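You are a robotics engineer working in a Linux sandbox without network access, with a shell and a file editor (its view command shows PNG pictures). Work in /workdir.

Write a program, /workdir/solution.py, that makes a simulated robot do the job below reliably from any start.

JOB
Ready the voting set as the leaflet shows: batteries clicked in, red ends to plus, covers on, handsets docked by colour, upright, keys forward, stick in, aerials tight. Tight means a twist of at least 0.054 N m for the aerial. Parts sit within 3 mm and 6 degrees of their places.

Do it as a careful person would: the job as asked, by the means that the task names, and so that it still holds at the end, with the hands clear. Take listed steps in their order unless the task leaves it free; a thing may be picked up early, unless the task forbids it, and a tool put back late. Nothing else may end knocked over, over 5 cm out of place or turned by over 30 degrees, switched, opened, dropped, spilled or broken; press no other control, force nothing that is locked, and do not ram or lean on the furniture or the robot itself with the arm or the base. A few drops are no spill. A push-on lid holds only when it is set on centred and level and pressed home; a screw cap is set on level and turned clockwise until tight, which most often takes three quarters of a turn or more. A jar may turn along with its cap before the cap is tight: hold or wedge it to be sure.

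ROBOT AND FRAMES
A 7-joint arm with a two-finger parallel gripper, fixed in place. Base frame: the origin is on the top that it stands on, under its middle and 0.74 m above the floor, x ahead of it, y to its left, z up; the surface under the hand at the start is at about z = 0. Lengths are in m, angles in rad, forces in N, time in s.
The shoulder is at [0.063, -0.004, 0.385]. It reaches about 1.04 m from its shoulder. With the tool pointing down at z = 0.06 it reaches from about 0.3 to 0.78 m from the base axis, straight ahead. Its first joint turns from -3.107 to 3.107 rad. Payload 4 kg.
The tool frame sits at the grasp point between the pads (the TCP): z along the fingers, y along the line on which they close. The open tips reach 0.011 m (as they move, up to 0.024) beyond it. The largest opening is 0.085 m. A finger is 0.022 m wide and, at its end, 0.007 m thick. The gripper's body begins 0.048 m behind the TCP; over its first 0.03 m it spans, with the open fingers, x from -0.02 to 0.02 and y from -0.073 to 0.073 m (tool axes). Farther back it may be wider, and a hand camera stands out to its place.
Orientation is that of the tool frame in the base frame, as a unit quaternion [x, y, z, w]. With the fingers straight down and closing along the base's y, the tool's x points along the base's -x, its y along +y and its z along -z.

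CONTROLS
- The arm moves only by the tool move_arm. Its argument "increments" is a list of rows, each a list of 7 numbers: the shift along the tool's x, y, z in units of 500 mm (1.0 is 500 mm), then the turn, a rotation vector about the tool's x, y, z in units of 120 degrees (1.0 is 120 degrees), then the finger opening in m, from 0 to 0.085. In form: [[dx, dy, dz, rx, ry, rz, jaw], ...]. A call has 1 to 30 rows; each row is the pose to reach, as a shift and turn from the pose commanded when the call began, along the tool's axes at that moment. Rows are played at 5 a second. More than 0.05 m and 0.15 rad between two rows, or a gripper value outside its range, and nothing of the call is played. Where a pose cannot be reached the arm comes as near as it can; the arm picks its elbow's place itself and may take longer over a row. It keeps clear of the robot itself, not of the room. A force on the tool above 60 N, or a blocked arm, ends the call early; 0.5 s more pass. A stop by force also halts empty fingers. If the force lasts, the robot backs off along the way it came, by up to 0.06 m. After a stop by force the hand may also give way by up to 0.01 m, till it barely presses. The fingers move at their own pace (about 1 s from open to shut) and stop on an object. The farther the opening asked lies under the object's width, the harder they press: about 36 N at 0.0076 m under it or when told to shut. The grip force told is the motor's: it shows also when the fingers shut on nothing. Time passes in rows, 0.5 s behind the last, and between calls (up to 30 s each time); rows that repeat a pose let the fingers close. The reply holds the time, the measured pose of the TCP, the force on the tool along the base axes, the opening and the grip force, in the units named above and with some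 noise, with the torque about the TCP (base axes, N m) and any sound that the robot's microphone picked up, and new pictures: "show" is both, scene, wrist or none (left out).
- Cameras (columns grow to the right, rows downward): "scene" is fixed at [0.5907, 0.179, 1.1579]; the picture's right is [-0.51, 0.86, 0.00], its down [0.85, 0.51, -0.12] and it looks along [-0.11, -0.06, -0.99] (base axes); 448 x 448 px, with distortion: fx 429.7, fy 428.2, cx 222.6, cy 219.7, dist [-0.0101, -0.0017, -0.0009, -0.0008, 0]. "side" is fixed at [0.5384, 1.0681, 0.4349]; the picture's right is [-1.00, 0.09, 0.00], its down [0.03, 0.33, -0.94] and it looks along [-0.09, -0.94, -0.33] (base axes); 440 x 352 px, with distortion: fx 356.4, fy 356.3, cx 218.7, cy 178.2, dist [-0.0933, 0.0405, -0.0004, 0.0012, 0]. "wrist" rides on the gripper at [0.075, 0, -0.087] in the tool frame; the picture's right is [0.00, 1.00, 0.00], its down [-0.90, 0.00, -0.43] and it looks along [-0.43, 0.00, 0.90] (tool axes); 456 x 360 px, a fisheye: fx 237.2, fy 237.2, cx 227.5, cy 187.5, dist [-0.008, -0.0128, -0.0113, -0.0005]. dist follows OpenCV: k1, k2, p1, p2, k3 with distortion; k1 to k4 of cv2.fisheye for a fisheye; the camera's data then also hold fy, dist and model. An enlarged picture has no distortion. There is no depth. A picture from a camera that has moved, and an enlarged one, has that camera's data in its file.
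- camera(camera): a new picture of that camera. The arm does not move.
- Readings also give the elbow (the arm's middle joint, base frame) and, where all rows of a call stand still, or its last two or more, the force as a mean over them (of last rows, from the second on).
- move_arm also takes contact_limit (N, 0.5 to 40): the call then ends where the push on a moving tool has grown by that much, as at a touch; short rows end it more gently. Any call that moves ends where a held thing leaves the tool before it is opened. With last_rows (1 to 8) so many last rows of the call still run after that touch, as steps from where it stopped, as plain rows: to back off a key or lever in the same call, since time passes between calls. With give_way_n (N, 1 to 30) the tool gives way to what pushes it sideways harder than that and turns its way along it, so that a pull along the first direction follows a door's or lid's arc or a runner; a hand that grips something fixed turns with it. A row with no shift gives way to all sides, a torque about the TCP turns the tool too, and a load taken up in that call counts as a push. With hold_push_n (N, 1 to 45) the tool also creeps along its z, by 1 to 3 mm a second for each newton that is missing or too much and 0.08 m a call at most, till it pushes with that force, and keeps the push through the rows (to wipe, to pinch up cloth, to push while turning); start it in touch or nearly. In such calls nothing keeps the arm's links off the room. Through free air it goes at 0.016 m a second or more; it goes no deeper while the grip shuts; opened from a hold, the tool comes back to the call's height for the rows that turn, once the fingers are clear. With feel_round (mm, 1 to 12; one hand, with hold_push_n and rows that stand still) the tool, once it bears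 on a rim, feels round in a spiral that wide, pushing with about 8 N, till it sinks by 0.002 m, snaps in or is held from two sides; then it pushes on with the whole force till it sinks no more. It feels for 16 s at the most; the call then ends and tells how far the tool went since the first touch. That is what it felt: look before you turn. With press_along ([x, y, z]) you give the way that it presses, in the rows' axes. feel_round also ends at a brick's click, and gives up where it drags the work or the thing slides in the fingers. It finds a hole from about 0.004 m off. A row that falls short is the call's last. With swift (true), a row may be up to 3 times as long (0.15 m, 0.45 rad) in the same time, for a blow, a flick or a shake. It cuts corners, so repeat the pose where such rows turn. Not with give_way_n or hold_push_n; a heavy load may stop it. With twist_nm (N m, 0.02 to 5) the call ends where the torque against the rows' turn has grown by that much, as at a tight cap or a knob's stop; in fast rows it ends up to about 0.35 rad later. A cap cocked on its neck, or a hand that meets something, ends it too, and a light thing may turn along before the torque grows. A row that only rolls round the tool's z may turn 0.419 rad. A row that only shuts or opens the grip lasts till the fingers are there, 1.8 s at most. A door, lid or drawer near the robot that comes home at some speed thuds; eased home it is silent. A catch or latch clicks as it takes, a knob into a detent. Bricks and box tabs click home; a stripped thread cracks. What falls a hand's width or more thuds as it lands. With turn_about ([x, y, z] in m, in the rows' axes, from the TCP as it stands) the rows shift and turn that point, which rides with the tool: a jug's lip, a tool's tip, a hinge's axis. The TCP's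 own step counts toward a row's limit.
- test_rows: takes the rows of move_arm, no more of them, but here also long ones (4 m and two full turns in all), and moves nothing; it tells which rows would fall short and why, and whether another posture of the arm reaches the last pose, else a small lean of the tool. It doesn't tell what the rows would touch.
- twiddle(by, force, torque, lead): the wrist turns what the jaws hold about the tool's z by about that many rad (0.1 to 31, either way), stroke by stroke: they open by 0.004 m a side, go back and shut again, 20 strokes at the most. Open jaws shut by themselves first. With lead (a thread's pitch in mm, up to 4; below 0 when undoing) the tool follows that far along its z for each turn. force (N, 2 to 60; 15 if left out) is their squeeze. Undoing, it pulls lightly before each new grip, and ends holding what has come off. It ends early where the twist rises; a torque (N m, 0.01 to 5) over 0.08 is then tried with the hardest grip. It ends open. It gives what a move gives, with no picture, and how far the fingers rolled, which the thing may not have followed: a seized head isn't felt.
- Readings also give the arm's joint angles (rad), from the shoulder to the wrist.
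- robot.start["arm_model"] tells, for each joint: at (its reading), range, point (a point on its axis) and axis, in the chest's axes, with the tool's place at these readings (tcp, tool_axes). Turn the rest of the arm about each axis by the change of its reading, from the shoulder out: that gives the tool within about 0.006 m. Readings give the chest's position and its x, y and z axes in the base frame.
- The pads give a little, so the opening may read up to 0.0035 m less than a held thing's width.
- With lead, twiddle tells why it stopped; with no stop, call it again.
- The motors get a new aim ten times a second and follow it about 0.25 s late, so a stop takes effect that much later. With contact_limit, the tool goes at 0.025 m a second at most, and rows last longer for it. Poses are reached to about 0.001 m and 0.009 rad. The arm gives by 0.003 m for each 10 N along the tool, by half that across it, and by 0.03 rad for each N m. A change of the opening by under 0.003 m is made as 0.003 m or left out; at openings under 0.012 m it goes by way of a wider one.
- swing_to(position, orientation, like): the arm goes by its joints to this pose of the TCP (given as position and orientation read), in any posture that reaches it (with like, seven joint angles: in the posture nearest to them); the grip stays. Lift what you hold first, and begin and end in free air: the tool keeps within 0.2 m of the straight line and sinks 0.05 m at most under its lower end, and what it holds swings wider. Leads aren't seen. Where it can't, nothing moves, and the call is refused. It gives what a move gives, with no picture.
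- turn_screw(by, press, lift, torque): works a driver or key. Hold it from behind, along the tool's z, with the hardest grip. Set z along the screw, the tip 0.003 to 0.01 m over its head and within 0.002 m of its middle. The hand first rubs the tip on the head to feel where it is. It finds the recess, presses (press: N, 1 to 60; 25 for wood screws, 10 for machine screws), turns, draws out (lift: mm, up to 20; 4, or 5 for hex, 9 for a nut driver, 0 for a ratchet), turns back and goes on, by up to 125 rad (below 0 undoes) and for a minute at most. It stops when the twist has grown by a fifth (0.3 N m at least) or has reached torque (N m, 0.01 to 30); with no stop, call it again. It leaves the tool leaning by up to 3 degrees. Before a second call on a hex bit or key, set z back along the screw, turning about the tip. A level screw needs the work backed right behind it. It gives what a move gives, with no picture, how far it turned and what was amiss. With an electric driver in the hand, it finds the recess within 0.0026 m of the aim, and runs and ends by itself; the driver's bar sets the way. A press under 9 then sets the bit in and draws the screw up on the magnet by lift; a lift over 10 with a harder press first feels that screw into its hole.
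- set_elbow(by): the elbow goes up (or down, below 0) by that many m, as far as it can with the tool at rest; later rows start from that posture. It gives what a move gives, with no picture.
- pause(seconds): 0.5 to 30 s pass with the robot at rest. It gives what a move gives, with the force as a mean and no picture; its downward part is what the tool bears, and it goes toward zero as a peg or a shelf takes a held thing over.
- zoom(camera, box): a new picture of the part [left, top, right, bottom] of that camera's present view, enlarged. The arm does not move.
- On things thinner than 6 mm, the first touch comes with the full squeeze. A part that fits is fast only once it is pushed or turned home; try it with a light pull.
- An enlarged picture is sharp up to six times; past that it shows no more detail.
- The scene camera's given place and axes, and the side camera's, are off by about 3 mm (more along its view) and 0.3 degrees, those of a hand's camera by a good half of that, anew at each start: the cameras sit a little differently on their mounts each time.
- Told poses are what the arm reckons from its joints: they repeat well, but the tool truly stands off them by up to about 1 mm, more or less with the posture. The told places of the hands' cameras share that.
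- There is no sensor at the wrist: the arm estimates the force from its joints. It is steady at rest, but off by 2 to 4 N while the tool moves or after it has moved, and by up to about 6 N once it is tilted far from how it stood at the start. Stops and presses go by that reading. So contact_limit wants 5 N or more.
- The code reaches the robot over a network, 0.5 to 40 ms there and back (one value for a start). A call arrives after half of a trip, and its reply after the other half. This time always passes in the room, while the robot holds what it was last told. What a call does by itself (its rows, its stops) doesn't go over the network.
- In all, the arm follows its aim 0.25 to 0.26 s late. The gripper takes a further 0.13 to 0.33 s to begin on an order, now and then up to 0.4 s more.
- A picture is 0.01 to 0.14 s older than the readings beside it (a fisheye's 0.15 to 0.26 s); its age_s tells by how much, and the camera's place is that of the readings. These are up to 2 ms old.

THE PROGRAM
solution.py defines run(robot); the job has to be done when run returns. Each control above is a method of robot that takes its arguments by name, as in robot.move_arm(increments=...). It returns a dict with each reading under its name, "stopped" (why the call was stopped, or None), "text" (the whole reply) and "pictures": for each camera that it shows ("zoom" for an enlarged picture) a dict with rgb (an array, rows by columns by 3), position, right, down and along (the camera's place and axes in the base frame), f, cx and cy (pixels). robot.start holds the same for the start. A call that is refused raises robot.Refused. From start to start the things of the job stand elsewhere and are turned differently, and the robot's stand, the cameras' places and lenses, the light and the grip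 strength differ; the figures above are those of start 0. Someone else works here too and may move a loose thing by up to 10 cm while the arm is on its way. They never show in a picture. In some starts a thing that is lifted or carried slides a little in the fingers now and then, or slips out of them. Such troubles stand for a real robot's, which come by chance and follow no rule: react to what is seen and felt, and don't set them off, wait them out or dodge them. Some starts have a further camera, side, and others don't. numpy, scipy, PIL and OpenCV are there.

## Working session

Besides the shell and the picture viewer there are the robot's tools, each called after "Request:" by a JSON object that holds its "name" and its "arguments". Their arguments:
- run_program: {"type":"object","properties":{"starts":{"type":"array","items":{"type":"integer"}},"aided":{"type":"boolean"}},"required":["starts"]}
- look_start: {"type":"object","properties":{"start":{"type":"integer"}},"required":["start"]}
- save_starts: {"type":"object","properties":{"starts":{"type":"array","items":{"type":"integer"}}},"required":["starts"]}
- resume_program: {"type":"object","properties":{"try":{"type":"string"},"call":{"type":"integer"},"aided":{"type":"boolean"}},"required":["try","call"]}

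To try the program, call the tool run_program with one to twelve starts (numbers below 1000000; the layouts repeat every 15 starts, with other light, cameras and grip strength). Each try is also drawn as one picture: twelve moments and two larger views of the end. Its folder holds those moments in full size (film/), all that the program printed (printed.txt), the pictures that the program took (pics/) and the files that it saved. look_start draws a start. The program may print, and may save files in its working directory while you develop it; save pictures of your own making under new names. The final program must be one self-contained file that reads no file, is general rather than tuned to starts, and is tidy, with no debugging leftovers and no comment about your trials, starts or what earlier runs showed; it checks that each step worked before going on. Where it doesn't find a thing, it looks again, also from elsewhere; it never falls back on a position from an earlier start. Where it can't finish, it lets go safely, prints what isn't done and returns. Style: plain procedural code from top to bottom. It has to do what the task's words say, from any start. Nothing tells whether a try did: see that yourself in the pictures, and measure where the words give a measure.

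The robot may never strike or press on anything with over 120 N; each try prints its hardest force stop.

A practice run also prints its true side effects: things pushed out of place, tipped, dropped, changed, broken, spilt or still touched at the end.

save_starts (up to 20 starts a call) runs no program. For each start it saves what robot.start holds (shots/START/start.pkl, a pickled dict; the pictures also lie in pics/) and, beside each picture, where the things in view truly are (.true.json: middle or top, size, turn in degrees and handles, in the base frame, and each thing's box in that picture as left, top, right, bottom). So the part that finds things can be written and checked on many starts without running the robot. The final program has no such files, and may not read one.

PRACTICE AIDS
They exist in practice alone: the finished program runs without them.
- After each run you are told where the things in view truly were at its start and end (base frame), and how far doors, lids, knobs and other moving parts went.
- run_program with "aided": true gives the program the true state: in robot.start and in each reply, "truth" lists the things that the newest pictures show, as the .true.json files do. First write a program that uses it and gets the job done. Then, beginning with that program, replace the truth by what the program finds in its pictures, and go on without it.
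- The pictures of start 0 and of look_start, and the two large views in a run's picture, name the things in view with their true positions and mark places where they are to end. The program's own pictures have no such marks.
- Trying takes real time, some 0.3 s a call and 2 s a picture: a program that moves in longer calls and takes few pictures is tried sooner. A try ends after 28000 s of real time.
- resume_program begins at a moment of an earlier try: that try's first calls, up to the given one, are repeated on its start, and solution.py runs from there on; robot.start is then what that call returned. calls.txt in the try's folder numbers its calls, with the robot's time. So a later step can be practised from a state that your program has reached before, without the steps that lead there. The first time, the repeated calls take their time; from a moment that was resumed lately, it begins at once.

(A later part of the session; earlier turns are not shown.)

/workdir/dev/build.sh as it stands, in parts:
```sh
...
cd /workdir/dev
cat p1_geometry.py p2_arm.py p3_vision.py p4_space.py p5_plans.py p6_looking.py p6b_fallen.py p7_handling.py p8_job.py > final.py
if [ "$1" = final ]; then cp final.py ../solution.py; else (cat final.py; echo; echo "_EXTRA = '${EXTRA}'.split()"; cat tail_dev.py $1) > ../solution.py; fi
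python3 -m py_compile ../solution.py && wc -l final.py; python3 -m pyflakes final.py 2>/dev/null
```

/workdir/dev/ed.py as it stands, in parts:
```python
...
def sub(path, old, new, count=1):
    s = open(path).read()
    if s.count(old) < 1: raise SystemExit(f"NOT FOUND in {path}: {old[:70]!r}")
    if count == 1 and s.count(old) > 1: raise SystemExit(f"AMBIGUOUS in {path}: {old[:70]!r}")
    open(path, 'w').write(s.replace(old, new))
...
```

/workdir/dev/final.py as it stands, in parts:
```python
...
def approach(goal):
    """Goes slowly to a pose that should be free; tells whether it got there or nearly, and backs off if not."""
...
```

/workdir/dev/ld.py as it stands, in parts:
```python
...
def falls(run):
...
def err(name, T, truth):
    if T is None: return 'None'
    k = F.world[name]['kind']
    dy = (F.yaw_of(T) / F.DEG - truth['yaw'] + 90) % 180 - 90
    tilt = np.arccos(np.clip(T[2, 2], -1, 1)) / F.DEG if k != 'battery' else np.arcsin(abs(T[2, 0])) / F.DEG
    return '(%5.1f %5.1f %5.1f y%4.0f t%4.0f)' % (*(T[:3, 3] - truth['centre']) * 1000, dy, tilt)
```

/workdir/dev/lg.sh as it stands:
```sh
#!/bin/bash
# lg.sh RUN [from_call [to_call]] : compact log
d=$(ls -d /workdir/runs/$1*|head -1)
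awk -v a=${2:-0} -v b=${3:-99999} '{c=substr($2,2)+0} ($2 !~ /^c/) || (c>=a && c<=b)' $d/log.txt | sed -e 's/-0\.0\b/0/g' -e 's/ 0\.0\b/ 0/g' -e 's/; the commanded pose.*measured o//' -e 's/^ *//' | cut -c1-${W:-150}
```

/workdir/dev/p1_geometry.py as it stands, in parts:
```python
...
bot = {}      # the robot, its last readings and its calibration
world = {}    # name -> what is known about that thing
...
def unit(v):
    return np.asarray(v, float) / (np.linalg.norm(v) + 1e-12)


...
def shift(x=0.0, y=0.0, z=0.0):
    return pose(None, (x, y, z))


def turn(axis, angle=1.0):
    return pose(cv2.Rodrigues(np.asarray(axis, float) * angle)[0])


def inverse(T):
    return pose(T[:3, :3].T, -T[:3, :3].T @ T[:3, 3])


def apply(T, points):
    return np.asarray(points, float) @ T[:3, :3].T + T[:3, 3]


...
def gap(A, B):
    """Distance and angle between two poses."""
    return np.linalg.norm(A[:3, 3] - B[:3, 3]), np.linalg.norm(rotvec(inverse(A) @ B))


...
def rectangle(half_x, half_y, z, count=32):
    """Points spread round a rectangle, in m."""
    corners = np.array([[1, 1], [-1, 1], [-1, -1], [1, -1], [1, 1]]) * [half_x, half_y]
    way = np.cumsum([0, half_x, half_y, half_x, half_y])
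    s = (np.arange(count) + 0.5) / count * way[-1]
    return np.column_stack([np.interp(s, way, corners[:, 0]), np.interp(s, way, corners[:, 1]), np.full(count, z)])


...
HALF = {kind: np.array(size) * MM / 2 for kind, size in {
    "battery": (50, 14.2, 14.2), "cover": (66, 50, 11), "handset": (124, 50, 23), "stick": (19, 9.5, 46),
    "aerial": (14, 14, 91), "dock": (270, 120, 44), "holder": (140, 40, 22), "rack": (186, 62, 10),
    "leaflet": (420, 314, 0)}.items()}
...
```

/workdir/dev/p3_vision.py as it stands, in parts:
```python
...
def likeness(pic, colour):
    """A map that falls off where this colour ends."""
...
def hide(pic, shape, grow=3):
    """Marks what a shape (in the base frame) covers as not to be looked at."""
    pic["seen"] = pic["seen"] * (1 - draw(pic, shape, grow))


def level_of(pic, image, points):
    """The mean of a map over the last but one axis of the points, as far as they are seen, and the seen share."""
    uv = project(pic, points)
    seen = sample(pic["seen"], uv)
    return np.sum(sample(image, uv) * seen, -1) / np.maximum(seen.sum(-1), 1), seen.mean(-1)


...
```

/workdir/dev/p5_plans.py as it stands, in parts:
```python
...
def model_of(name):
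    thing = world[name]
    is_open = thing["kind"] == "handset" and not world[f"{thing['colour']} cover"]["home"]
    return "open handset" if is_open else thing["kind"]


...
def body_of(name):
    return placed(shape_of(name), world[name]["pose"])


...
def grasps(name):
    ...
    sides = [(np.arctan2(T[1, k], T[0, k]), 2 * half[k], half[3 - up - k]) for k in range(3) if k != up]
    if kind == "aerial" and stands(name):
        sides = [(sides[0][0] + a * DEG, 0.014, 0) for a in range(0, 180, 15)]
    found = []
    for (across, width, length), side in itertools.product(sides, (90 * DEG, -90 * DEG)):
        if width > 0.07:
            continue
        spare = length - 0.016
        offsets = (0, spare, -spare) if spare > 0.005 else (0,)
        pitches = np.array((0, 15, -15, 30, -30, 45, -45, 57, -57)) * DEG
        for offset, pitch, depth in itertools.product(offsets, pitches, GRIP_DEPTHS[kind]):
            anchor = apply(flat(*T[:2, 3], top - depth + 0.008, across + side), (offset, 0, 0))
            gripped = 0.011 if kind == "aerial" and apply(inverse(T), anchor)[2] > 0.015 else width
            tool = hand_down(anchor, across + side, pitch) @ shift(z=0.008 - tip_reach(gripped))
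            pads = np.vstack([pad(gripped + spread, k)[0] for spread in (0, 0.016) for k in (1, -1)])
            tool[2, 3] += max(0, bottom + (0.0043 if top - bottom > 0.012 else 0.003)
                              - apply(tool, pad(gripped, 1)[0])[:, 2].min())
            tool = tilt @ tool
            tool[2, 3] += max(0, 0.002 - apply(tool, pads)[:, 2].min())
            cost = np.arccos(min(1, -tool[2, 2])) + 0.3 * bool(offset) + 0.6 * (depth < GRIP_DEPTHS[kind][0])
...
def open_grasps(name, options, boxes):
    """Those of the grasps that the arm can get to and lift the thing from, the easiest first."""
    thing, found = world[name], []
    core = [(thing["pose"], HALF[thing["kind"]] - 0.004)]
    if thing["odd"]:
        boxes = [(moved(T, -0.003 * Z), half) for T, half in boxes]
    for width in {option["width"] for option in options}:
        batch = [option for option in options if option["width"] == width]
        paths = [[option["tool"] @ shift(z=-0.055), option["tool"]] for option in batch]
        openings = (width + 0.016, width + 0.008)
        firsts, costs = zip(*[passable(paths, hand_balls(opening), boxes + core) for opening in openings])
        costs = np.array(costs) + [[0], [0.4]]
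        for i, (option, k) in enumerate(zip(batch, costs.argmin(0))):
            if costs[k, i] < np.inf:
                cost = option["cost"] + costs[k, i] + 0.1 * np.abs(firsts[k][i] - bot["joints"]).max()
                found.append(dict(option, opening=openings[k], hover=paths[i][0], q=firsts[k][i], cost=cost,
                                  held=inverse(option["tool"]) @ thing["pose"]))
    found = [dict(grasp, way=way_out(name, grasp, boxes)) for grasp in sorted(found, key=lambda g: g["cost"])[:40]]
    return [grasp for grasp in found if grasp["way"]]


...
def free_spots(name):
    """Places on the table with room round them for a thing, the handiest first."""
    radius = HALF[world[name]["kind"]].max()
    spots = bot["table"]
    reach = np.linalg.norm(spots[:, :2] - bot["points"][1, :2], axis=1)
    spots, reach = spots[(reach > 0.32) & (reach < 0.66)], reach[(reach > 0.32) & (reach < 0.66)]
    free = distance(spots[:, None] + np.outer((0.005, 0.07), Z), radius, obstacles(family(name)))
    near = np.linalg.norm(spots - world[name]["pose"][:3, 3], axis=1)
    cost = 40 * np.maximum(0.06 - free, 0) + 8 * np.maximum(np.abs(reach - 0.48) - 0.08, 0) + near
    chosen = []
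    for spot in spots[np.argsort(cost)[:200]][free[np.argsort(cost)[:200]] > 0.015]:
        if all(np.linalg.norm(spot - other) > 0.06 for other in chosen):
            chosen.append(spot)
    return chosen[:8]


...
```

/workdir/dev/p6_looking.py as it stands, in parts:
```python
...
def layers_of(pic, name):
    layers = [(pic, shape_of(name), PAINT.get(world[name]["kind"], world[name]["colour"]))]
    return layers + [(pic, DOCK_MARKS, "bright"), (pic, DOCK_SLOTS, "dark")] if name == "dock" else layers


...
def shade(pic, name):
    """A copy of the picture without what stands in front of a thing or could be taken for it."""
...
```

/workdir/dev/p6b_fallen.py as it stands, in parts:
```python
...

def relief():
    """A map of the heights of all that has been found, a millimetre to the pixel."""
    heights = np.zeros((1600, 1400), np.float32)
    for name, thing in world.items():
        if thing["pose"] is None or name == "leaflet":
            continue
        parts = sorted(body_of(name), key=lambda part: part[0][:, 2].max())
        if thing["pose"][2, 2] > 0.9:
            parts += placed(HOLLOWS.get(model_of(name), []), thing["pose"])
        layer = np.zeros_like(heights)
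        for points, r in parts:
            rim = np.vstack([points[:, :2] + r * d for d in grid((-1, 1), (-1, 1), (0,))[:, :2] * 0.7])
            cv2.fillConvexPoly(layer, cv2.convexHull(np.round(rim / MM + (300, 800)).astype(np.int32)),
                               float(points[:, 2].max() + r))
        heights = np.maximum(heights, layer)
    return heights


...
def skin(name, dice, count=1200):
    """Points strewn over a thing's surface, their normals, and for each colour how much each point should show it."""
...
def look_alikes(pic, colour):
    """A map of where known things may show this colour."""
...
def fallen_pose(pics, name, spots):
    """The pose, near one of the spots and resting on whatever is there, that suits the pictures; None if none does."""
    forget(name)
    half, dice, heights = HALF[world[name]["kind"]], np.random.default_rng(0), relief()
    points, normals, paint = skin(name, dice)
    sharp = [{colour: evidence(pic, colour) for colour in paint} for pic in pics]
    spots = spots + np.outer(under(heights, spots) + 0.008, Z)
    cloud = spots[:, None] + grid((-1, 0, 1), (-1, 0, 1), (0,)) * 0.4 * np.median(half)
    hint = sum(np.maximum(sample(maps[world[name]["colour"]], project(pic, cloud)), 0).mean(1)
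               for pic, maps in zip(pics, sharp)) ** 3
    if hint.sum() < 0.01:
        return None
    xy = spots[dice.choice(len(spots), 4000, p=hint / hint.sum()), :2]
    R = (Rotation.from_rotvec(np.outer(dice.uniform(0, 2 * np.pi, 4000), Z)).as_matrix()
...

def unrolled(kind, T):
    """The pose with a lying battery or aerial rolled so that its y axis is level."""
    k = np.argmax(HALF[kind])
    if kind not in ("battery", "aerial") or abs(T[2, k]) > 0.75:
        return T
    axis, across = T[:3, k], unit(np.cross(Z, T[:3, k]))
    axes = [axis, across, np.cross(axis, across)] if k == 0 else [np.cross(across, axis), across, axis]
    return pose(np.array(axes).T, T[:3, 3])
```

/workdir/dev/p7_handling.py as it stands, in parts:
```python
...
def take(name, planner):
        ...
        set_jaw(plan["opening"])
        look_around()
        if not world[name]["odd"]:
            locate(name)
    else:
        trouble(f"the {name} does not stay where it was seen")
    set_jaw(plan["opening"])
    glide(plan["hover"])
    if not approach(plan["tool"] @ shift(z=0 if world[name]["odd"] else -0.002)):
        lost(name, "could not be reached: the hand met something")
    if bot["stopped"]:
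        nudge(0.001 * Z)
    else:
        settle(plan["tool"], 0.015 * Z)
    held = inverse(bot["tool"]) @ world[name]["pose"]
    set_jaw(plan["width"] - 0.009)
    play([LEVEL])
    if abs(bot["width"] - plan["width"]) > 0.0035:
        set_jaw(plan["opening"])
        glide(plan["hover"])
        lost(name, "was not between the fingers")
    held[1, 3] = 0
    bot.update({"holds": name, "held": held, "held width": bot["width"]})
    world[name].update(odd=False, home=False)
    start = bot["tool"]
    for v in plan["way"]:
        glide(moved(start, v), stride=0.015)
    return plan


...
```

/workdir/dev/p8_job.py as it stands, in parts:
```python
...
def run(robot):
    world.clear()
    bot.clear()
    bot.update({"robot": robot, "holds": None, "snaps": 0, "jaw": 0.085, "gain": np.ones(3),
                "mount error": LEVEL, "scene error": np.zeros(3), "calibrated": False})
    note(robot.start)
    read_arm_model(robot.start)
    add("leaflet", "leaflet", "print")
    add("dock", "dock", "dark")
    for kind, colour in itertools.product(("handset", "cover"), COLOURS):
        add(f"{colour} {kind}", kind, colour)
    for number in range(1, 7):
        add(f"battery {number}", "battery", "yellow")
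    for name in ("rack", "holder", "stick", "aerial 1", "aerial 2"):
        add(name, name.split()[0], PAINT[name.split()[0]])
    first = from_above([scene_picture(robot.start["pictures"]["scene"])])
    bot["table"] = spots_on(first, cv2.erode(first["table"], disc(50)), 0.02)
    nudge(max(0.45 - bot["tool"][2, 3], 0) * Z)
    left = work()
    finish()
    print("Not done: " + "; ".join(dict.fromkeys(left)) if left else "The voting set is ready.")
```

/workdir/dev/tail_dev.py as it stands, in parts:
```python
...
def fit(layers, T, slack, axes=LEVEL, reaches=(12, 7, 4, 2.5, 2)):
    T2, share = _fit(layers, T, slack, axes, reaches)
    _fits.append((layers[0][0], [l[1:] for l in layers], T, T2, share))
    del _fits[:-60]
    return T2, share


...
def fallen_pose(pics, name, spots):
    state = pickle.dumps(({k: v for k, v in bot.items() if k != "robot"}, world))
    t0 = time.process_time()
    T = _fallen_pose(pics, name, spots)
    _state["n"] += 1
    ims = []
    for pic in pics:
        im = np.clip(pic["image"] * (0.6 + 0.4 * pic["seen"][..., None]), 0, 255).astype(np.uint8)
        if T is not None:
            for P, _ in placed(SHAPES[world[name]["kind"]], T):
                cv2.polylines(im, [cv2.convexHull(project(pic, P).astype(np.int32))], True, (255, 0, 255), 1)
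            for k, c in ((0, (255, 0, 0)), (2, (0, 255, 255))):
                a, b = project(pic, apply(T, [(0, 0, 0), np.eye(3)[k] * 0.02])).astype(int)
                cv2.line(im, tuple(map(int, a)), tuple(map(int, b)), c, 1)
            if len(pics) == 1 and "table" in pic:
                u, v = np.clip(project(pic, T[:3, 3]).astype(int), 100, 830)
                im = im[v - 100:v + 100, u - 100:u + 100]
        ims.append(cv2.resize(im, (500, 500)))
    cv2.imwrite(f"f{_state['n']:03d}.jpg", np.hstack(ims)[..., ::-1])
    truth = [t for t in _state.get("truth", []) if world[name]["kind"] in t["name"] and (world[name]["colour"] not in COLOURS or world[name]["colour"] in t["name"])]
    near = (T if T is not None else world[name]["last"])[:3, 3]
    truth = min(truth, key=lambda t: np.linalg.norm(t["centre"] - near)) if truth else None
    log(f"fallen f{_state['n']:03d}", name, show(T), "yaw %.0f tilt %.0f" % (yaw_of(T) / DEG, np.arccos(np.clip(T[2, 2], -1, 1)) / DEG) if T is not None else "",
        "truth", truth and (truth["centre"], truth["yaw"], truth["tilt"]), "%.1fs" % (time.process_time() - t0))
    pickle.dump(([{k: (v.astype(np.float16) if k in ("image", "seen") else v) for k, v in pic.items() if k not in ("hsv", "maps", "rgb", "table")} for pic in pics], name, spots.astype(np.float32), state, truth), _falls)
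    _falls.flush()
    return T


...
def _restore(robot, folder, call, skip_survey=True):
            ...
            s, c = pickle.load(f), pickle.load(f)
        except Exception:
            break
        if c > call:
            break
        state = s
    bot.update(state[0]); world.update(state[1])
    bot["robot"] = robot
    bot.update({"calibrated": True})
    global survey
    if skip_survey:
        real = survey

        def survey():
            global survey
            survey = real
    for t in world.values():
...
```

```bash
cd /workdir/dev; cat > e1.py <<'EOF'
from ed import sub, func
p = 'p6b_fallen.py'
sub(p, '''def relief():
    """A map of the heights of all that has been found, a millimetre to the pixel."""''', '''def relief(skip):
    """A map of the heights of the things that have been found, a millimetre to the pixel."""''')
sub(p, '''        if thing["pose"] is None or name == "leaflet":
            continue
        parts = sorted''', '''        if thing["pose"] is None or name == "leaflet" or name in skip:
            continue
        parts = sorted''')
sub(p, '''    half, dice, heights = HALF[world[name]["kind"]], np.random.default_rng(0), relief()
    points, normals, paint = skin(name, dice)
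''', '''    higher = [other for other, thing in world.items() if thing["pose"] is not None and (thing["odd"] or thing["unsure"])
              and thing["pose"][2, 3] > world[name]["last"][2, 3] + 0.006]
    pics = [dict(pic) for pic in pics]
    for pic, other in itertools.product(pics, higher):
        hide(pic, body_of(other), 1)
    half, dice, heights = HALF[world[name]["kind"]], np.random.default_rng(0), relief(higher)
    points, normals, paint = skin(name, dice)
''')
sub(p, '''    if T is not None:
        T = unrolled(thing["kind"], T)
''', '''    if T is not None:
        T = unrolled(thing["kind"], sharpened(pics, name, T))
''')
sub(p, '''def unrolled(kind, T):''', '''def sharpened(pics, name, T):
    """A rough pose fitted to the edges in the pictures, with a cover's hollow side told by its shade."""
    thing = world[name]
    pics = [dict(pic, seen=pic["seen"] * (1 - look_alikes(pic, thing["colour"]))) for pic in pics]
    fitted, share = fit([layer for pic in pics for layer in layers_of(pic, name)], T, [0.003] * 3 + [0.1] * 3,
                        reaches=(14, 10, 7, 5, 4, 3, 2))
    T = fitted if share > 0.55 else T
    if thing["kind"] == "cover":
        eyes = np.array([unit(apply(inverse(T), pic["pose"][:3, 3])) for pic in pics])
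        k = np.argmax(np.abs(eyes[:, 2]))
        side = np.sign(eyes[k, 2])
        rim, middle = (level_of(pics[k], likeness(pics[k], "bright"), apply(T, rectangle(x, y, side * 0.0055)))[0]
                       for x, y in ((0.028, 0.02), (0.01, 0.008)))
        if (rim - middle < -0.1) == (side > 0):
            T = T @ turn(X, np.pi)
    return T


def unrolled(kind, T):''')

p = 'p5_plans.py'
sub(p, '''        offsets = (0, spare, -spare) if spare > 0.005 else (0,)
''', '''        offsets = (0, spare, -spare) if spare > 0.005 else (0,)
        if model_of(name) == "open handset" and up == 1:
            offsets = offsets[1:]
''')
sub(p, '''                cost = option["cost"] + costs[k, i] + 0.1 * np.abs(firsts[k][i] - bot["joints"]).max()
''', '''                cost = option["cost"] + costs[k, i] + 0.1 * np.abs(firsts[k][i] - bot["joints"]).max()
                cost += sum(np.all(np.less(gap(option["tool"], miss), (0.008, 0.2))) for miss in bot["misses"])
''')
sub(p, '''    cost = 40 * np.maximum(0.06 - free, 0) + 8 * np.maximum(np.abs(reach - 0.48) - 0.08, 0) + near
''', '''    rim = ConvexHull(bot["table"][:, :2]).equations
    inland = -(spots[:, :2] @ rim[:, :2].T + rim[:, 2]).max(1)
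    cost = 40 * np.maximum(0.06 - free, 0) + 8 * np.maximum(np.abs(reach - 0.48) - 0.08, 0) + near
    cost += 6 * np.maximum(0.08 - inland, 0)
''')
p = 'p7_handling.py'
sub(p, '''    if not approach(plan["tool"] @ shift(z=0 if world[name]["odd"] else -0.002)):
''', '''    bot["misses"].append(plan["tool"])
    if not approach(plan["tool"] @ shift(z=0 if world[name]["odd"] else -0.002)):
''')
sub(p, '''    held[1, 3] = 0
''', '''    bot["misses"].pop()
    held[1, 3] = 0
''')
sub('p8_job.py', '''"snaps": 0, "jaw": 0.085,''', '''"snaps": 0, "misses": [], "jaw": 0.085,''')
sub('tail_dev.py', '''bot.update({"calibrated": True})''', '''bot.update({"calibrated": True}); bot.setdefault("misses", [])''')
EOF
python3 e1.py; ./build.sh
cat > t_sharp.py <<'EOF'
from ld import *
for run in ('027_start6','027_start8','027_start9','026_start6','026_start8','026_start9'):
  try:
    for pics, name, spots, truth in falls(run):
        if len(pics) < 2 or truth is None: continue
        T = F.fallen_pose(pics, name, spots)
        if T is None: print(run, name, None); continue
        T2 = F.sharpened(pics, name, T)
        print(run, name, err(name, T, truth), err(name, T2, truth), 'truth tilt', truth['tilt'])
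  except IndexError: pass
EOF
timeout 550 python3 t_sharp.py
```

```text
2160 final.py
027_start6 battery 2 (  0.1   0.4   2.2 y   3 t  39) (  0.0  -0.8   0.3 y   0 t  32) truth tilt 52
027_start6 battery 2 ( -1.2  -0.6   0.0 y  -0 t   0) ( -0.7  -0.5   0.3 y   0 t   0) truth tilt 45
027_start6 orange cover ( -0.2   1.3   1.3 y   0 t  12) ( -0.1   0.3   0.5 y   1 t  10) truth tilt 8
027_start6 battery 2 ( -0.4  -0.0   0.9 y   1 t   0) ( -0.1  -0.7   0.0 y   1 t   0) truth tilt 90
027_start6 orange cover ( -0.1  -0.4  -0.3 y   0 t   2) (  0.1  -0.2  -0.4 y   1 t   1) truth tilt 0
027_start6 battery 2 ( -0.2  -0.5  -0.8 y   1 t   1) ( -0.2  -0.2  -0.3 y   0 t   0) truth tilt 135
027_start6 orange handset ( -1.5   0.5  -1.0 y  -1 t   0) ( -0.6   0.2  -0.8 y   0 t   0) truth tilt 0
027_start6 orange cover None
027_start6 orange handset ( -0.1  -0.6  -1.0 y  -0 t   0) ( -0.5   0.6  -0.9 y   0 t   1) truth tilt 0
027_start6 orange cover (-102.3 -110.5 741.0 y  45 t   4) (-101.8 -109.9 739.9 y  44 t   2) truth tilt 180
027_start6 orange handset ( -0.1  -0.0  -1.0 y  -0 t   0) ( -0.5   0.6  -1.2 y   0 t   1) truth tilt 0
027_start6 orange cover (-101.5 -111.3 745.1 y  44 t   9) (-101.9 -109.7 739.6 y  44 t   2) truth tilt 180
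027_start6 orange handset (-75.4 -47.0  -0.7 y   1 t 179) (-75.4 -47.0  -0.7 y   1 t 179) truth tilt 0
027_start6 blue handset (  1.0   0.3  -2.0 y   2 t   0) ( -0.3   0.1  -1.2 y  -0 t   1) truth tilt 0
027_start8 battery 5 ( -1.1  -0.4  -0.4 y   0 t   0) ( -0.7  -0.1  -1.0 y   0 t   0) truth tilt 135
027_start8 orange cover ( -0.3   1.3   0.7 y  -2 t  16) ( -0.9   0.1  -1.0 y  -1 t  19) truth tilt 19
027_start8 orange cover (  1.6   2.6   3.6 y  -2 t   9) ( -0.9  -0.7  -0.3 y  -0 t  17) truth tilt 17
027_start8 orange cover (  1.4   4.0   3.6 y  -2 t   9) ( -0.4  -0.2  -0.3 y   0 t  18) truth tilt 18
027_start8 orange cover (  1.1   0.1   1.3 y  -3 t  16) ( -0.2  -0.3  -0.6 y  -1 t  18) truth tilt 17
027_start8 orange cover (  1.2   4.8   3.5 y  -2 t   9) ( -0.6   0.0   0.2 y  -0 t  20) truth tilt 20
027_start8 battery 5 ( -0.1  -0.2   1.0 y  -1 t   0) ( -0.1  -0.6  -1.2 y  -1 t   5) truth tilt 91
027_start8 orange cover ( -1.2  -0.3  -0.2 y   1 t   4) ( -1.2   0.0  -1.5 y   0 t   0) truth tilt 0
027_start8 battery 5 ( -0.9  -0.9  -1.1 y  -0 t   0) ( -0.8  -0.6  -0.6 y  -0 t   0) truth tilt 98
027_start8 orange cover None
027_start8 orange cover None
027_start8 orange cover None
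027_start8 orange cover None
027_start8 orange handset (  0.1   0.5  -0.1 y  -0 t  88) ( -0.3  -0.4  -1.1 y   0 t  90) truth tilt 90
027_start8 orange cover ( 90.2 -67.4 766.7 y -17 t  82) ( 90.2 -67.4 766.7 y -17 t  82) truth tilt 0
027_start8 orange handset ( -0.2  -0.2  -0.1 y  -1 t  88) (  0.2  -1.1  -1.0 y   0 t  90) truth tilt 90
027_start8 orange cover ( 38.6 -89.9 766.3 y -15 t  94) ( 38.6 -89.9 766.3 y -15 t  86) truth tilt 0
027_start8 orange handset (  0.2   0.4  -0.1 y  -0 t  88) (  0.1  -0.5  -1.2 y  -0 t  90) truth tilt 90
027_start8 orange cover ( 43.4 -89.7 766.4 y -17 t  99) ( 43.4 -89.7 766.4 y -17 t  81) truth tilt 0
027_start8 orange handset ( -0.0   0.8  -0.3 y   0 t  89) ( -0.1   0.1  -0.5 y   0 t  90) truth tilt 90
027_start8 orange handset ( -1.3   0.2  -0.1 y  -0 t  87) ( -0.5  -0.2  -1.0 y   0 t  90) truth tilt 90
027_start8 orange cover None
027_start8 orange handset ( -1.2  -0.0  -0.4 y  -0 t  89) ( -0.4   0.1  -1.0 y   0 t  90) truth tilt 90
027_start8 orange cover ( 39.5 -91.3 759.4 y -13 t  80) ( 40.7 -92.8 758.1 y -20 t  74) truth tilt 0
027_start8 orange handset ( -0.3   0.4  -0.1 y   0 t  88) ( -0.4  -0.5  -0.9 y  -0 t  90) truth tilt 90
027_start8 orange cover ( 38.2 -93.3 766.2 y -17 t  94) ( 38.2 -93.3 766.2 y -17 t  86) truth tilt 0
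027_start8 orange handset ( -1.2   0.1   0.1 y  -1 t  88) ( -0.8  -0.5  -1.1 y  -1 t  90) truth tilt 90
027_start8 orange cover ( 91.7 -78.7 766.9 y -24 t  81) ( 91.7 -78.7 766.9 y -24 t  81) truth tilt 0
027_start9 battery 4 ( -0.7   1.5  -0.1 y   2 t  15) ( -0.4   1.2  -0.3 y   1 t  12) truth tilt 127
027_start9 orange cover ( -0.2   1.4   0.0 y   1 t   2) ( -0.7   1.8  -0.8 y   1 t   0) truth tilt 0
027_start9 battery 4 ( -0.6   1.3   1.9 y   1 t   3) ( -0.3   2.3   0.1 y   2 t   7) truth tilt 113
027_start9 orange cover (  0.4   1.2   0.5 y   1 t   4) (  0.3   0.8  -0.3 y   1 t   1) truth tilt 0
027_start9 battery 4 ( -0.2   1.6   2.2 y  -4 t   5) ( -0.1   1.9   0.6 y  -1 t   2) truth tilt 114
027_start9 orange cover (  0.9   0.4  -0.5 y   0 t   0) (  0.8   0.4  -0.5 y  -0 t 179) truth tilt 180
027_start9 orange handset ( -0.5   1.6  -1.0 y   1 t   0) ( -0.2   1.2  -1.3 y   0 t   1) truth tilt 0
027_start9 orange handset ( -0.2   0.3  -2.0 y   0 t   0) (  0.1   1.4  -0.6 y   0 t   0) truth tilt 0Traceback (most recent call last):
  File "/workdir/dev/t_sharp.py", line 4, in <module>
    for pics, name, spots, truth in falls(run):
                                    ~~~~~^^^^^
  File "/workdir/dev/ld.py", line 42, in falls
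    f = open(glob.glob(f'/workdir/runs/{run}*')[0] + '/falls.pkl', 'rb')
FileNotFoundError: [Errno 2] No such file or directory: '/workdir/runs/026_start8/falls.pkl'
```

Request:
{"name": "run_program", "arguments": {"starts": [0,1,3], "aided": true}}

```text
start 0: the program ran to its end; ended at 744 s after 561 calls; force stops 0; side effects: none; picture: runs/028_start0/film.png
truly, at the start (base frame, m): voting dock middle [0.385, -0.044, 0.027], turned -134.0 degrees; blue voting handset middle [0.234, 0.08, 0.012], turned 129.0 degrees; green voting handset middle [0.123, -0.135, 0.012], turned -114.0 degrees; orange voting handset middle [0.316, 0.168, 0.012], turned 9.0 degrees; battery middle [0.668, 0.247, 0.007], turned -132.0 degrees; battery middle [0.626, 0.201, 0.007], turned 114.0 degrees; blue battery cover middle [0.815, 0.184, 0.006], turned -168.0 degrees; battery middle [0.557, 0.448, 0.007], turned -89.0 degrees; battery middle [0.425, 0.395, 0.007], turned 67.0 degrees; green battery cover middle [0.536, 0.131, 0.006], turned -140.0 degrees; battery middle [0.53, -0.037, 0.007], turned -110.0 degrees; battery middle [0.391, 0.286, 0.007], turned 140.0 degrees; orange battery cover middle [0.612, 0.069, 0.006], turned -119.0 degrees; aerial middle [0.231, -0.161, 0.05], turned -127.0 degrees; aerial middle [0.171, -0.241, 0.05], turned -127.0 degrees; receiver stick middle [0.201, -0.201, 0.035], turned -127.0 degrees
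truly, at the end (base frame, m): voting dock middle [0.385, -0.044, 0.027], turned -134.0 degrees; blue voting handset middle [0.444, 0.35, 0.012], turned 149.0 degrees; green voting handset middle [0.273, -0.349, 0.012], turned -90.0 degrees; orange voting handset middle [0.266, 0.258, 0.012], turned 10.0 degrees; battery middle [0.282, -0.352, 0.012], turned -90.0 degrees; battery middle [0.504, -0.479, 0.007], turned -51.0 degrees; blue battery cover middle [0.815, 0.184, 0.006], turned -168.0 degrees; battery middle [0.263, -0.352, 0.012], turned -90.0 degrees; battery middle [0.27, 0.25, 0.012], turned 9.0 degrees; green battery cover middle [0.536, 0.131, 0.006], turned -140.0 degrees; battery middle [0.437, 0.344, 0.012], turned 149.0 degrees; battery middle [0.267, 0.267, 0.012], turned 10.0 degrees; orange battery cover middle [0.612, 0.069, 0.006], turned -119.0 degrees; aerial middle [0.231, -0.161, 0.05], turned -127.0 degrees; aerial middle [0.171, -0.241, 0.05], turned -127.0 degrees; receiver stick middle [0.201, -0.201, 0.035], turned -127.0 degrees
batteries in the orange handset: the battery 2 has moved in the fingers
batteries in the orange handset: the battery 2 slipped out of the fingers
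batteries in the green handset: the battery 4 slipped out of the fingers
batteries in the green handset: the battery 5 slipped out of the fingers
batteries in the blue handset: the blue handset slipped out of the fingers
batteries in the blue handset: the battery 4 lies where the hand cannot get at it
batteries in the blue handset: there is no clear way for the arm
batteries in the blue handset: there is no clear way for the arm
batteries in the blue handset: there is no clear way for the arm
batteries in the blue handset: there is no clear way for the arm
batteries in the blue handset: there is no clear way for the arm
batteries in the blue handset: there is no clear way for the arm
batteries in the blue handset: there is no clear way for the arm
Not done: batteries in the blue handset; the orange cover; the green cover; the blue cover; bringing the dock within reach; docking the orange handset; docking the green handset; docking the blue handset; the stick; the left aerial; the right aerial

start 1: the program ran to its end; ended at 1662 s after 1161 calls; force stops 0; side effects: none; picture: runs/028_start1/film.png
truly, at the start (base frame, m): voting dock middle [0.399, -0.06, 0.027], turned -134.0 degrees; blue voting handset middle [0.269, -0.001, 0.012], turned -154.0 degrees; green voting handset middle [0.153, -0.148, 0.012], turned -149.0 degrees; orange voting handset middle [0.387, 0.119, 0.012], turned -135.0 degrees; battery middle [0.555, 0.467, 0.007], turned -142.0 degrees; battery middle [0.454, 0.382, 0.007], turned -83.0 degrees; blue battery cover middle [0.749, 0.225, 0.006], turned -170.0 degrees; battery middle [0.314, 0.141, 0.007], turned -59.0 degrees; battery middle [0.678, 0.363, 0.007], turned -31.0 degrees; green battery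 cover middle [0.609, 0.044, 0.006], turned -156.0 degrees; battery middle [0.696, -0.046, 0.007], turned -13.0 degrees; battery middle [0.21, 0.076, 0.007], turned -137.0 degrees; orange battery cover middle [0.71, 0.122, 0.006], turned -117.0 degrees; aerial middle [0.254, -0.221, 0.05], turned -128.0 degrees; aerial middle [0.192, -0.3, 0.05], turned -128.0 degrees; receiver stick middle [0.223, -0.26, 0.035], turned -128.0 degrees
truly, at the end (base frame, m): voting dock middle [0.398, -0.06, 0.027], turned -135.0 degrees; blue voting handset middle [0.443, 0.008, 0.083], turned -45.0 degrees; green voting handset middle [0.387, -0.049, 0.083], turned -45.0 degrees; orange voting handset middle [0.331, -0.105, 0.083], turned -44.0 degrees; battery middle [0.394, -0.043, 0.086], turned 45.0 degrees; battery middle [0.325, -0.112, 0.086], turned -133.0 degrees; blue battery cover middle [0.447, 0.004, 0.086], turned -43.0 degrees; battery middle [0.437, 0.001, 0.086], turned 39.0 degrees; battery middle [0.381, -0.056, 0.086], turned -98.0 degrees; green battery cover middle [0.391, -0.053, 0.086], turned -46.0 degrees; battery middle [0.337, -0.099, 0.086], turned 44.0 degrees; battery middle [0.45, 0.014, 0.086], turned 44.0 degrees; orange battery cover middle [0.335, -0.109, 0.086], turned 32.0 degrees; aerial middle [0.51, -0.006, 0.091], turned -87.0 degrees; aerial middle [0.346, -0.172, 0.091], turned -86.0 degrees; receiver stick middle [0.399, -0.116, 0.058], turned -134.0 degrees
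batteries in the orange handset: the battery 6 was not between the fingers
batteries in the orange handset: the battery 1 has moved in the fingers
batteries in the orange handset: the battery 1 slipped out of the fingers
batteries in the blue handset: the place for the battery 6 does not stay where it was seen
batteries in the blue handset: the battery 6 slipped out of the fingers
The voting set is ready.

start 3: the program ran to its end; ended at 1094 s after 895 calls; force stops 0; side effects: vote blue lid on the floor; picture: runs/028_start3/film.png
truly, at the start (base frame, m): voting dock middle [0.46, -0.028, 0.027], turned 35.0 degrees; blue voting handset middle [0.286, 0.04, 0.012], turned -74.0 degrees; green voting handset middle [0.183, -0.053, 0.012], turned -132.0 degrees; orange voting handset middle [0.386, 0.138, 0.012], turned -62.0 degrees; battery middle [0.602, 0.069, 0.007], turned -54.0 degrees; battery middle [0.455, 0.403, 0.007], turned 177.0 degrees; blue battery cover middle [0.784, 0.194, 0.006], turned 87.0 degrees; battery middle [0.35, 0.273, 0.007], turned -50.0 degrees; battery middle [0.547, 0.393, 0.007], turned -178.0 degrees; green battery cover middle [0.562, 0.154, 0.006], turned -116.0 degrees; battery middle [0.428, 0.283, 0.007], turned -141.0 degrees; battery middle [0.679, 0.175, 0.007], turned -170.0 degrees; orange battery cover middle [0.734, 0.29, 0.006], turned 79.0 degrees; aerial middle [0.238, -0.186, 0.05], turned -124.0 degrees; aerial middle [0.183, -0.269, 0.05], turned -124.0 degrees; receiver stick middle [0.211, -0.228, 0.035], turned -124.0 degrees
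truly, at the end (base frame, m): voting dock middle [0.46, -0.028, 0.027], turned 35.0 degrees; blue voting handset middle [0.395, -0.412, 0.012], turned -120.0 degrees; green voting handset middle [0.388, 0.336, 0.012], turned -118.0 degrees; orange voting handset middle [0.377, 0.142, 0.012], turned -60.0 degrees; battery middle [0.385, -0.41, 0.012], turned -120.0 degrees; battery middle [0.387, 0.144, 0.012], turned -60.0 degrees; blue battery cover middle [-0.599, -0.869, -0.734], turned 152.0 degrees; battery middle [0.401, -0.419, 0.012], turned -121.0 degrees; battery middle [0.379, 0.337, 0.012], turned -118.0 degrees; green battery cover middle [0.387, 0.333, 0.018], turned -118.0 degrees; battery middle [0.371, 0.135, 0.012], turned -60.0 degrees; battery middle [0.395, 0.329, 0.012], turned -119.0 degrees; orange battery cover middle [0.379, 0.14, 0.018], turned 120.0 degrees; aerial middle [0.238, -0.186, 0.05], turned -124.0 degrees; aerial middle [0.183, -0.269, 0.05], turned -124.0 degrees; receiver stick middle [0.211, -0.228, 0.035], turned -124.0 degrees
batteries in the orange handset: the battery 4 does not go in
batteries in the orange handset: the battery 5 does not go in
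batteries in the green handset: the green handset slipped out of the fingers
batteries in the blue handset: the battery 1 slipped out of the fingers
the blue cover: the blue cover slipped out of the fingers
the blue cover: the blue cover was not between the fingers
the blue cover: there is no clear way for the arm
the blue cover: the blue cover was not between the fingers
the blue cover: the blue cover was not between the fingers
the blue cover: the blue cover was not between the fingers
the blue cover: the blue cover was not between the fingers
the blue cover: the blue cover was not between the fingers
Not done: the blue cover; bringing the dock within reach; docking the orange handset; docking the green handset; docking the blue handset; the stick; the left aerial; the right aerial
```

```bash
cd /workdir/dev; ./lg.sh 028_start0 0 260
```

```text
2.5 c1   survey
11.1 c7    overview f001
11.1 c7   calibrate
24.7 c12  calibrate f002 None d [0.4 0.3 -2.3 0 0 -0.1] share 0.87 at [75.5 0.3 -89.0 0 0 -0.1]
39.9 c21  top lead 0.55
39.9 c21  locate f003 orange handset d [-0.1 -0.4 0 0 0 0] share 0.96 at [316.4 168.1 11.5 0 0 8.6]
39.9 c21  take battery 2 fn
49.4 c25   moved orange handset [-59.2 91.1 0 0 0 0.3]
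49.4 c26   locate f004 battery 2 d [-0.1 -0.5 0.3 0 0 0.3] share 0.79 at [391.8 285.8 7.4 0 0 140.0]
57.6 c32   -> {pitch=0.000 offset=0.000 width=0.014 opening=0.030 cost=0.007 total=0.286}
57.6 c32  line_up fn orange handset
66.5 c35   regard f005 battery 2 d [1.5 -0.1 -3.7 0 16.1 0.1] share 0.31 at [247.5 259.2 75.7 -1.3 16.1 9.0]
66.5 c35   trouble the battery 2 has moved in the fingers
66.5 c35  set_down [390.0 270.0 7.1 0 0 0]
66.5 c35   line_up fn
69.6 c38    regard f006 battery 2 d [0.1 -0.2 -0.8 0 -1.0 0] share 0.64 at [390.5 269.8 65.5 0.2 -1.2 0.2]
69.6 c39    -> [390.0 270.0 7.1 0 0 0]
74.5 c42   press 0.0132 3
77.5 c46    -> 0.0302
77.5 c46   let_go
79.0 c47    -> battery 2
80.5 c48  survey
85.2 c54   overview f007
85.2 c54  take battery 2 fn
91.2 c58   locate f008 battery 2 d [0 -0.5 0.1 0 0 0] share 0.88 at [391.0 269.6 7.2 0 0 0.3]
101.9 c67   !! stopped in row 4: the held thing left the toolne [] z 87.3 F [2.4, 0.6, 0] w 0.006
103.4 c68   trouble the battery 2 slipped out of the fingers
105.0 c69  survey
109.2 c75   fallen f009 battery 2 [391.7 270.7 6.9 -93.0 1.0 -1.0] yaw -1 tilt 93 truth ([0.389, 0.269, 0.007], 0, 2) 0.8s
109.2 c75   overview f010
109.2 c75   examine battery 2
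126.5 c82    fallen f011 battery 2 [390.0 269.2 6.9 -90.0 0.3 -0.3] yaw -0 tilt 90 truth ([0.389, 0.269, 0.007], 0, 2) 1.3s
126.5 c82  take battery 2 fn
133.3 c87   locate f012 battery 2 d [0.2 -0.5 0.2 0 0 0.1] share 0.86 at [390.5 268.8 7.3 0 0 -0.1]
144.4 c96   -> {pitch=0.000 offset=0.000 width=0.014 opening=0.030 cost=0.001 total=0.030}
144.4 c96  line_up fn orange handset
146.9 c99   regard f013 battery 2 d [-0.1 -0.2 -0.2 0 -1.8 0] share 0.43 at [270.3 264.3 79.0 0.1 -1.8 7.8]
146.9 c101  top lead 0.55
146.9 c101  locate f014 orange handset d [-2.1 -2.4 0.2 0 0 1.1] share 0.99 at [267.2 252.6 11.7 0 0 8.9]
146.9 c101  -> [268.7 262.0 19.7 0 0 8.9]
146.9 c101 feel_in [268.7 262.0 19.7 0 0 8.9] 0.0036
154.7 c107  press 0.0412 3.5000
158.3 c112   -> 0.0413
158.3 c112 press 0.0393 2
159.8 c114  -> 0.0404
159.8 c114 let_go 0.0030
160.9 c115  -> battery 2
160.9 c115 press_home [0.2687, 0.262, 0.0231] 0.0040
164.7 c119  press 0.0389 47 0.0030
166.9 c122   !!  ['heard: snap'] z 43.5 F [1.4, 0.4, 3.4] w 0
168.3 c124   -> 0.0427
169.3 c125 take battery 6 fn
175.6 c130  locate f015 battery 6 d [0.4 -0.4 0.2 0 0 -0.3] share 0.81 at [426.0 395.2 7.3 0 0 66.5]
186.7 c139  -> {pitch=0.000 offset=0.000 width=0.014 opening=0.030 cost=0.002 total=0.140}
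186.7 c139 line_up fn orange handset
191.3 c142  regard f016 battery 6 d [-0.5 -0.4 -0.5 0 -1.3 0] share 0.50 at [271.0 243.6 79.6 0.1 -1.2 9.1]
191.3 c144  top lead nan
191.3 c144  locate f017 orange handset d [0.0 2.3 0 0 0 0] share 0.99 at [266.8 254.9 11.6 0 0 8.9]
191.3 c144  -> [271.2 246.5 19.6 0 0 8.9]
191.3 c144 feel_in [271.2 246.5 19.6 0 0 8.9] 0.0036
199.3 c150  press 0.0419 3.5000
203.7 c156   -> 0.0418
203.7 c156 press 0.0398 2
205.9 c159  -> 0.0406
205.9 c159 let_go 0.0030
207.0 c160  -> battery 6
207.0 c160 press_home [0.2712, 0.2465, 0.023] 0.0040
213.4 c167  press 0.0389 47 0.0030
215.6 c170   !!  ['heard: snap'] z 43.2 F [1.4, 0.9, 4.3] w 0
217.1 c172   -> 0.0425
218.0 c173 move_aside green handset list
218.0 c173  take green handset fn
233.8 c181   moved green handset [4.3 0.1 0 0 0 0.1]
233.8 c182   top lead 0.48
233.8 c182   locate f018 green handset d [-0.9 -0.6 -0.5 0 0 0.2] share 0.99 at [123.6 -135.7 11.0 0 0 -114.1]
245.4 c191   -> {pitch=-0.524 offset=0.046 width=0.050 opening=0.066 cost=0.842 total=0.926}
245.4 c191  set_down [270.0 -350.0 11.5 0 0 -90.0]
245.4 c191   line_up fn
251.0 c196    regard f019 green handset d [0.7 0.3 -0.3 0.1 -0.1 0.1] share 0.91 at [270.4 -350.4 71.0 -0.2 -0.1 -90.0]
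251.0 c197    -> [270.0 -350.0 11.5 0 0 -90.0]
255.7 c200   press 0.0105 3
259.4 c205    -> 0.0262
259.4 c205   let_go
261.1 c206    -> green handset
262.7 c207 take battery 1 fn
262.7 c207 take battery 4 fn
281.3 c217  locate f020 battery 4 d [0.4 -0.4 0.2 0 0 0.4] share 0.79 at [626.9 201.0 7.3 0 0 114.3]
291.7 c225  -> {pitch=0.000 offset=0.000 width=0.014 opening=0.030 cost=0.001 total=0.175}
291.7 c225 line_up fn green handset
299.8 c228  !! the held thing left the toolne ['heard: thud'] z 339.4 F [0.7, 1.7, -5.9] w 0.0048
300.9 c229  trouble the battery 4 slipped out of the fingers
302.6 c230 survey
306.6 c236  fallen f021 battery 4 [505.1 -480.3 7.5 95.3 -45.9 -38.2] yaw -52 tilt 103 truth ([0.504, -0.479, 0.007], -51.0, 48) 0.8s
306.6 c236  overview f022
306.6 c236  examine battery 4
328.2 c246   fallen f023 battery 4 [504.7 -480.8 7.1 -160.8 75.7 -0.9] yaw -50 tilt 178 truth ([0.504, -0.479, 0.007], -51.0, 48) 1.3s
328.2 c246 take battery 4 fn
328.2 c246 take battery 1 fn
328.2 c246 take battery 5 fn
354.7 c259  locate f024 battery 5 d [0.6 0.6 0.1 0 0 0.1] share 0.84 at [668.7 247.8 7.2 0 0 -131.6]
```

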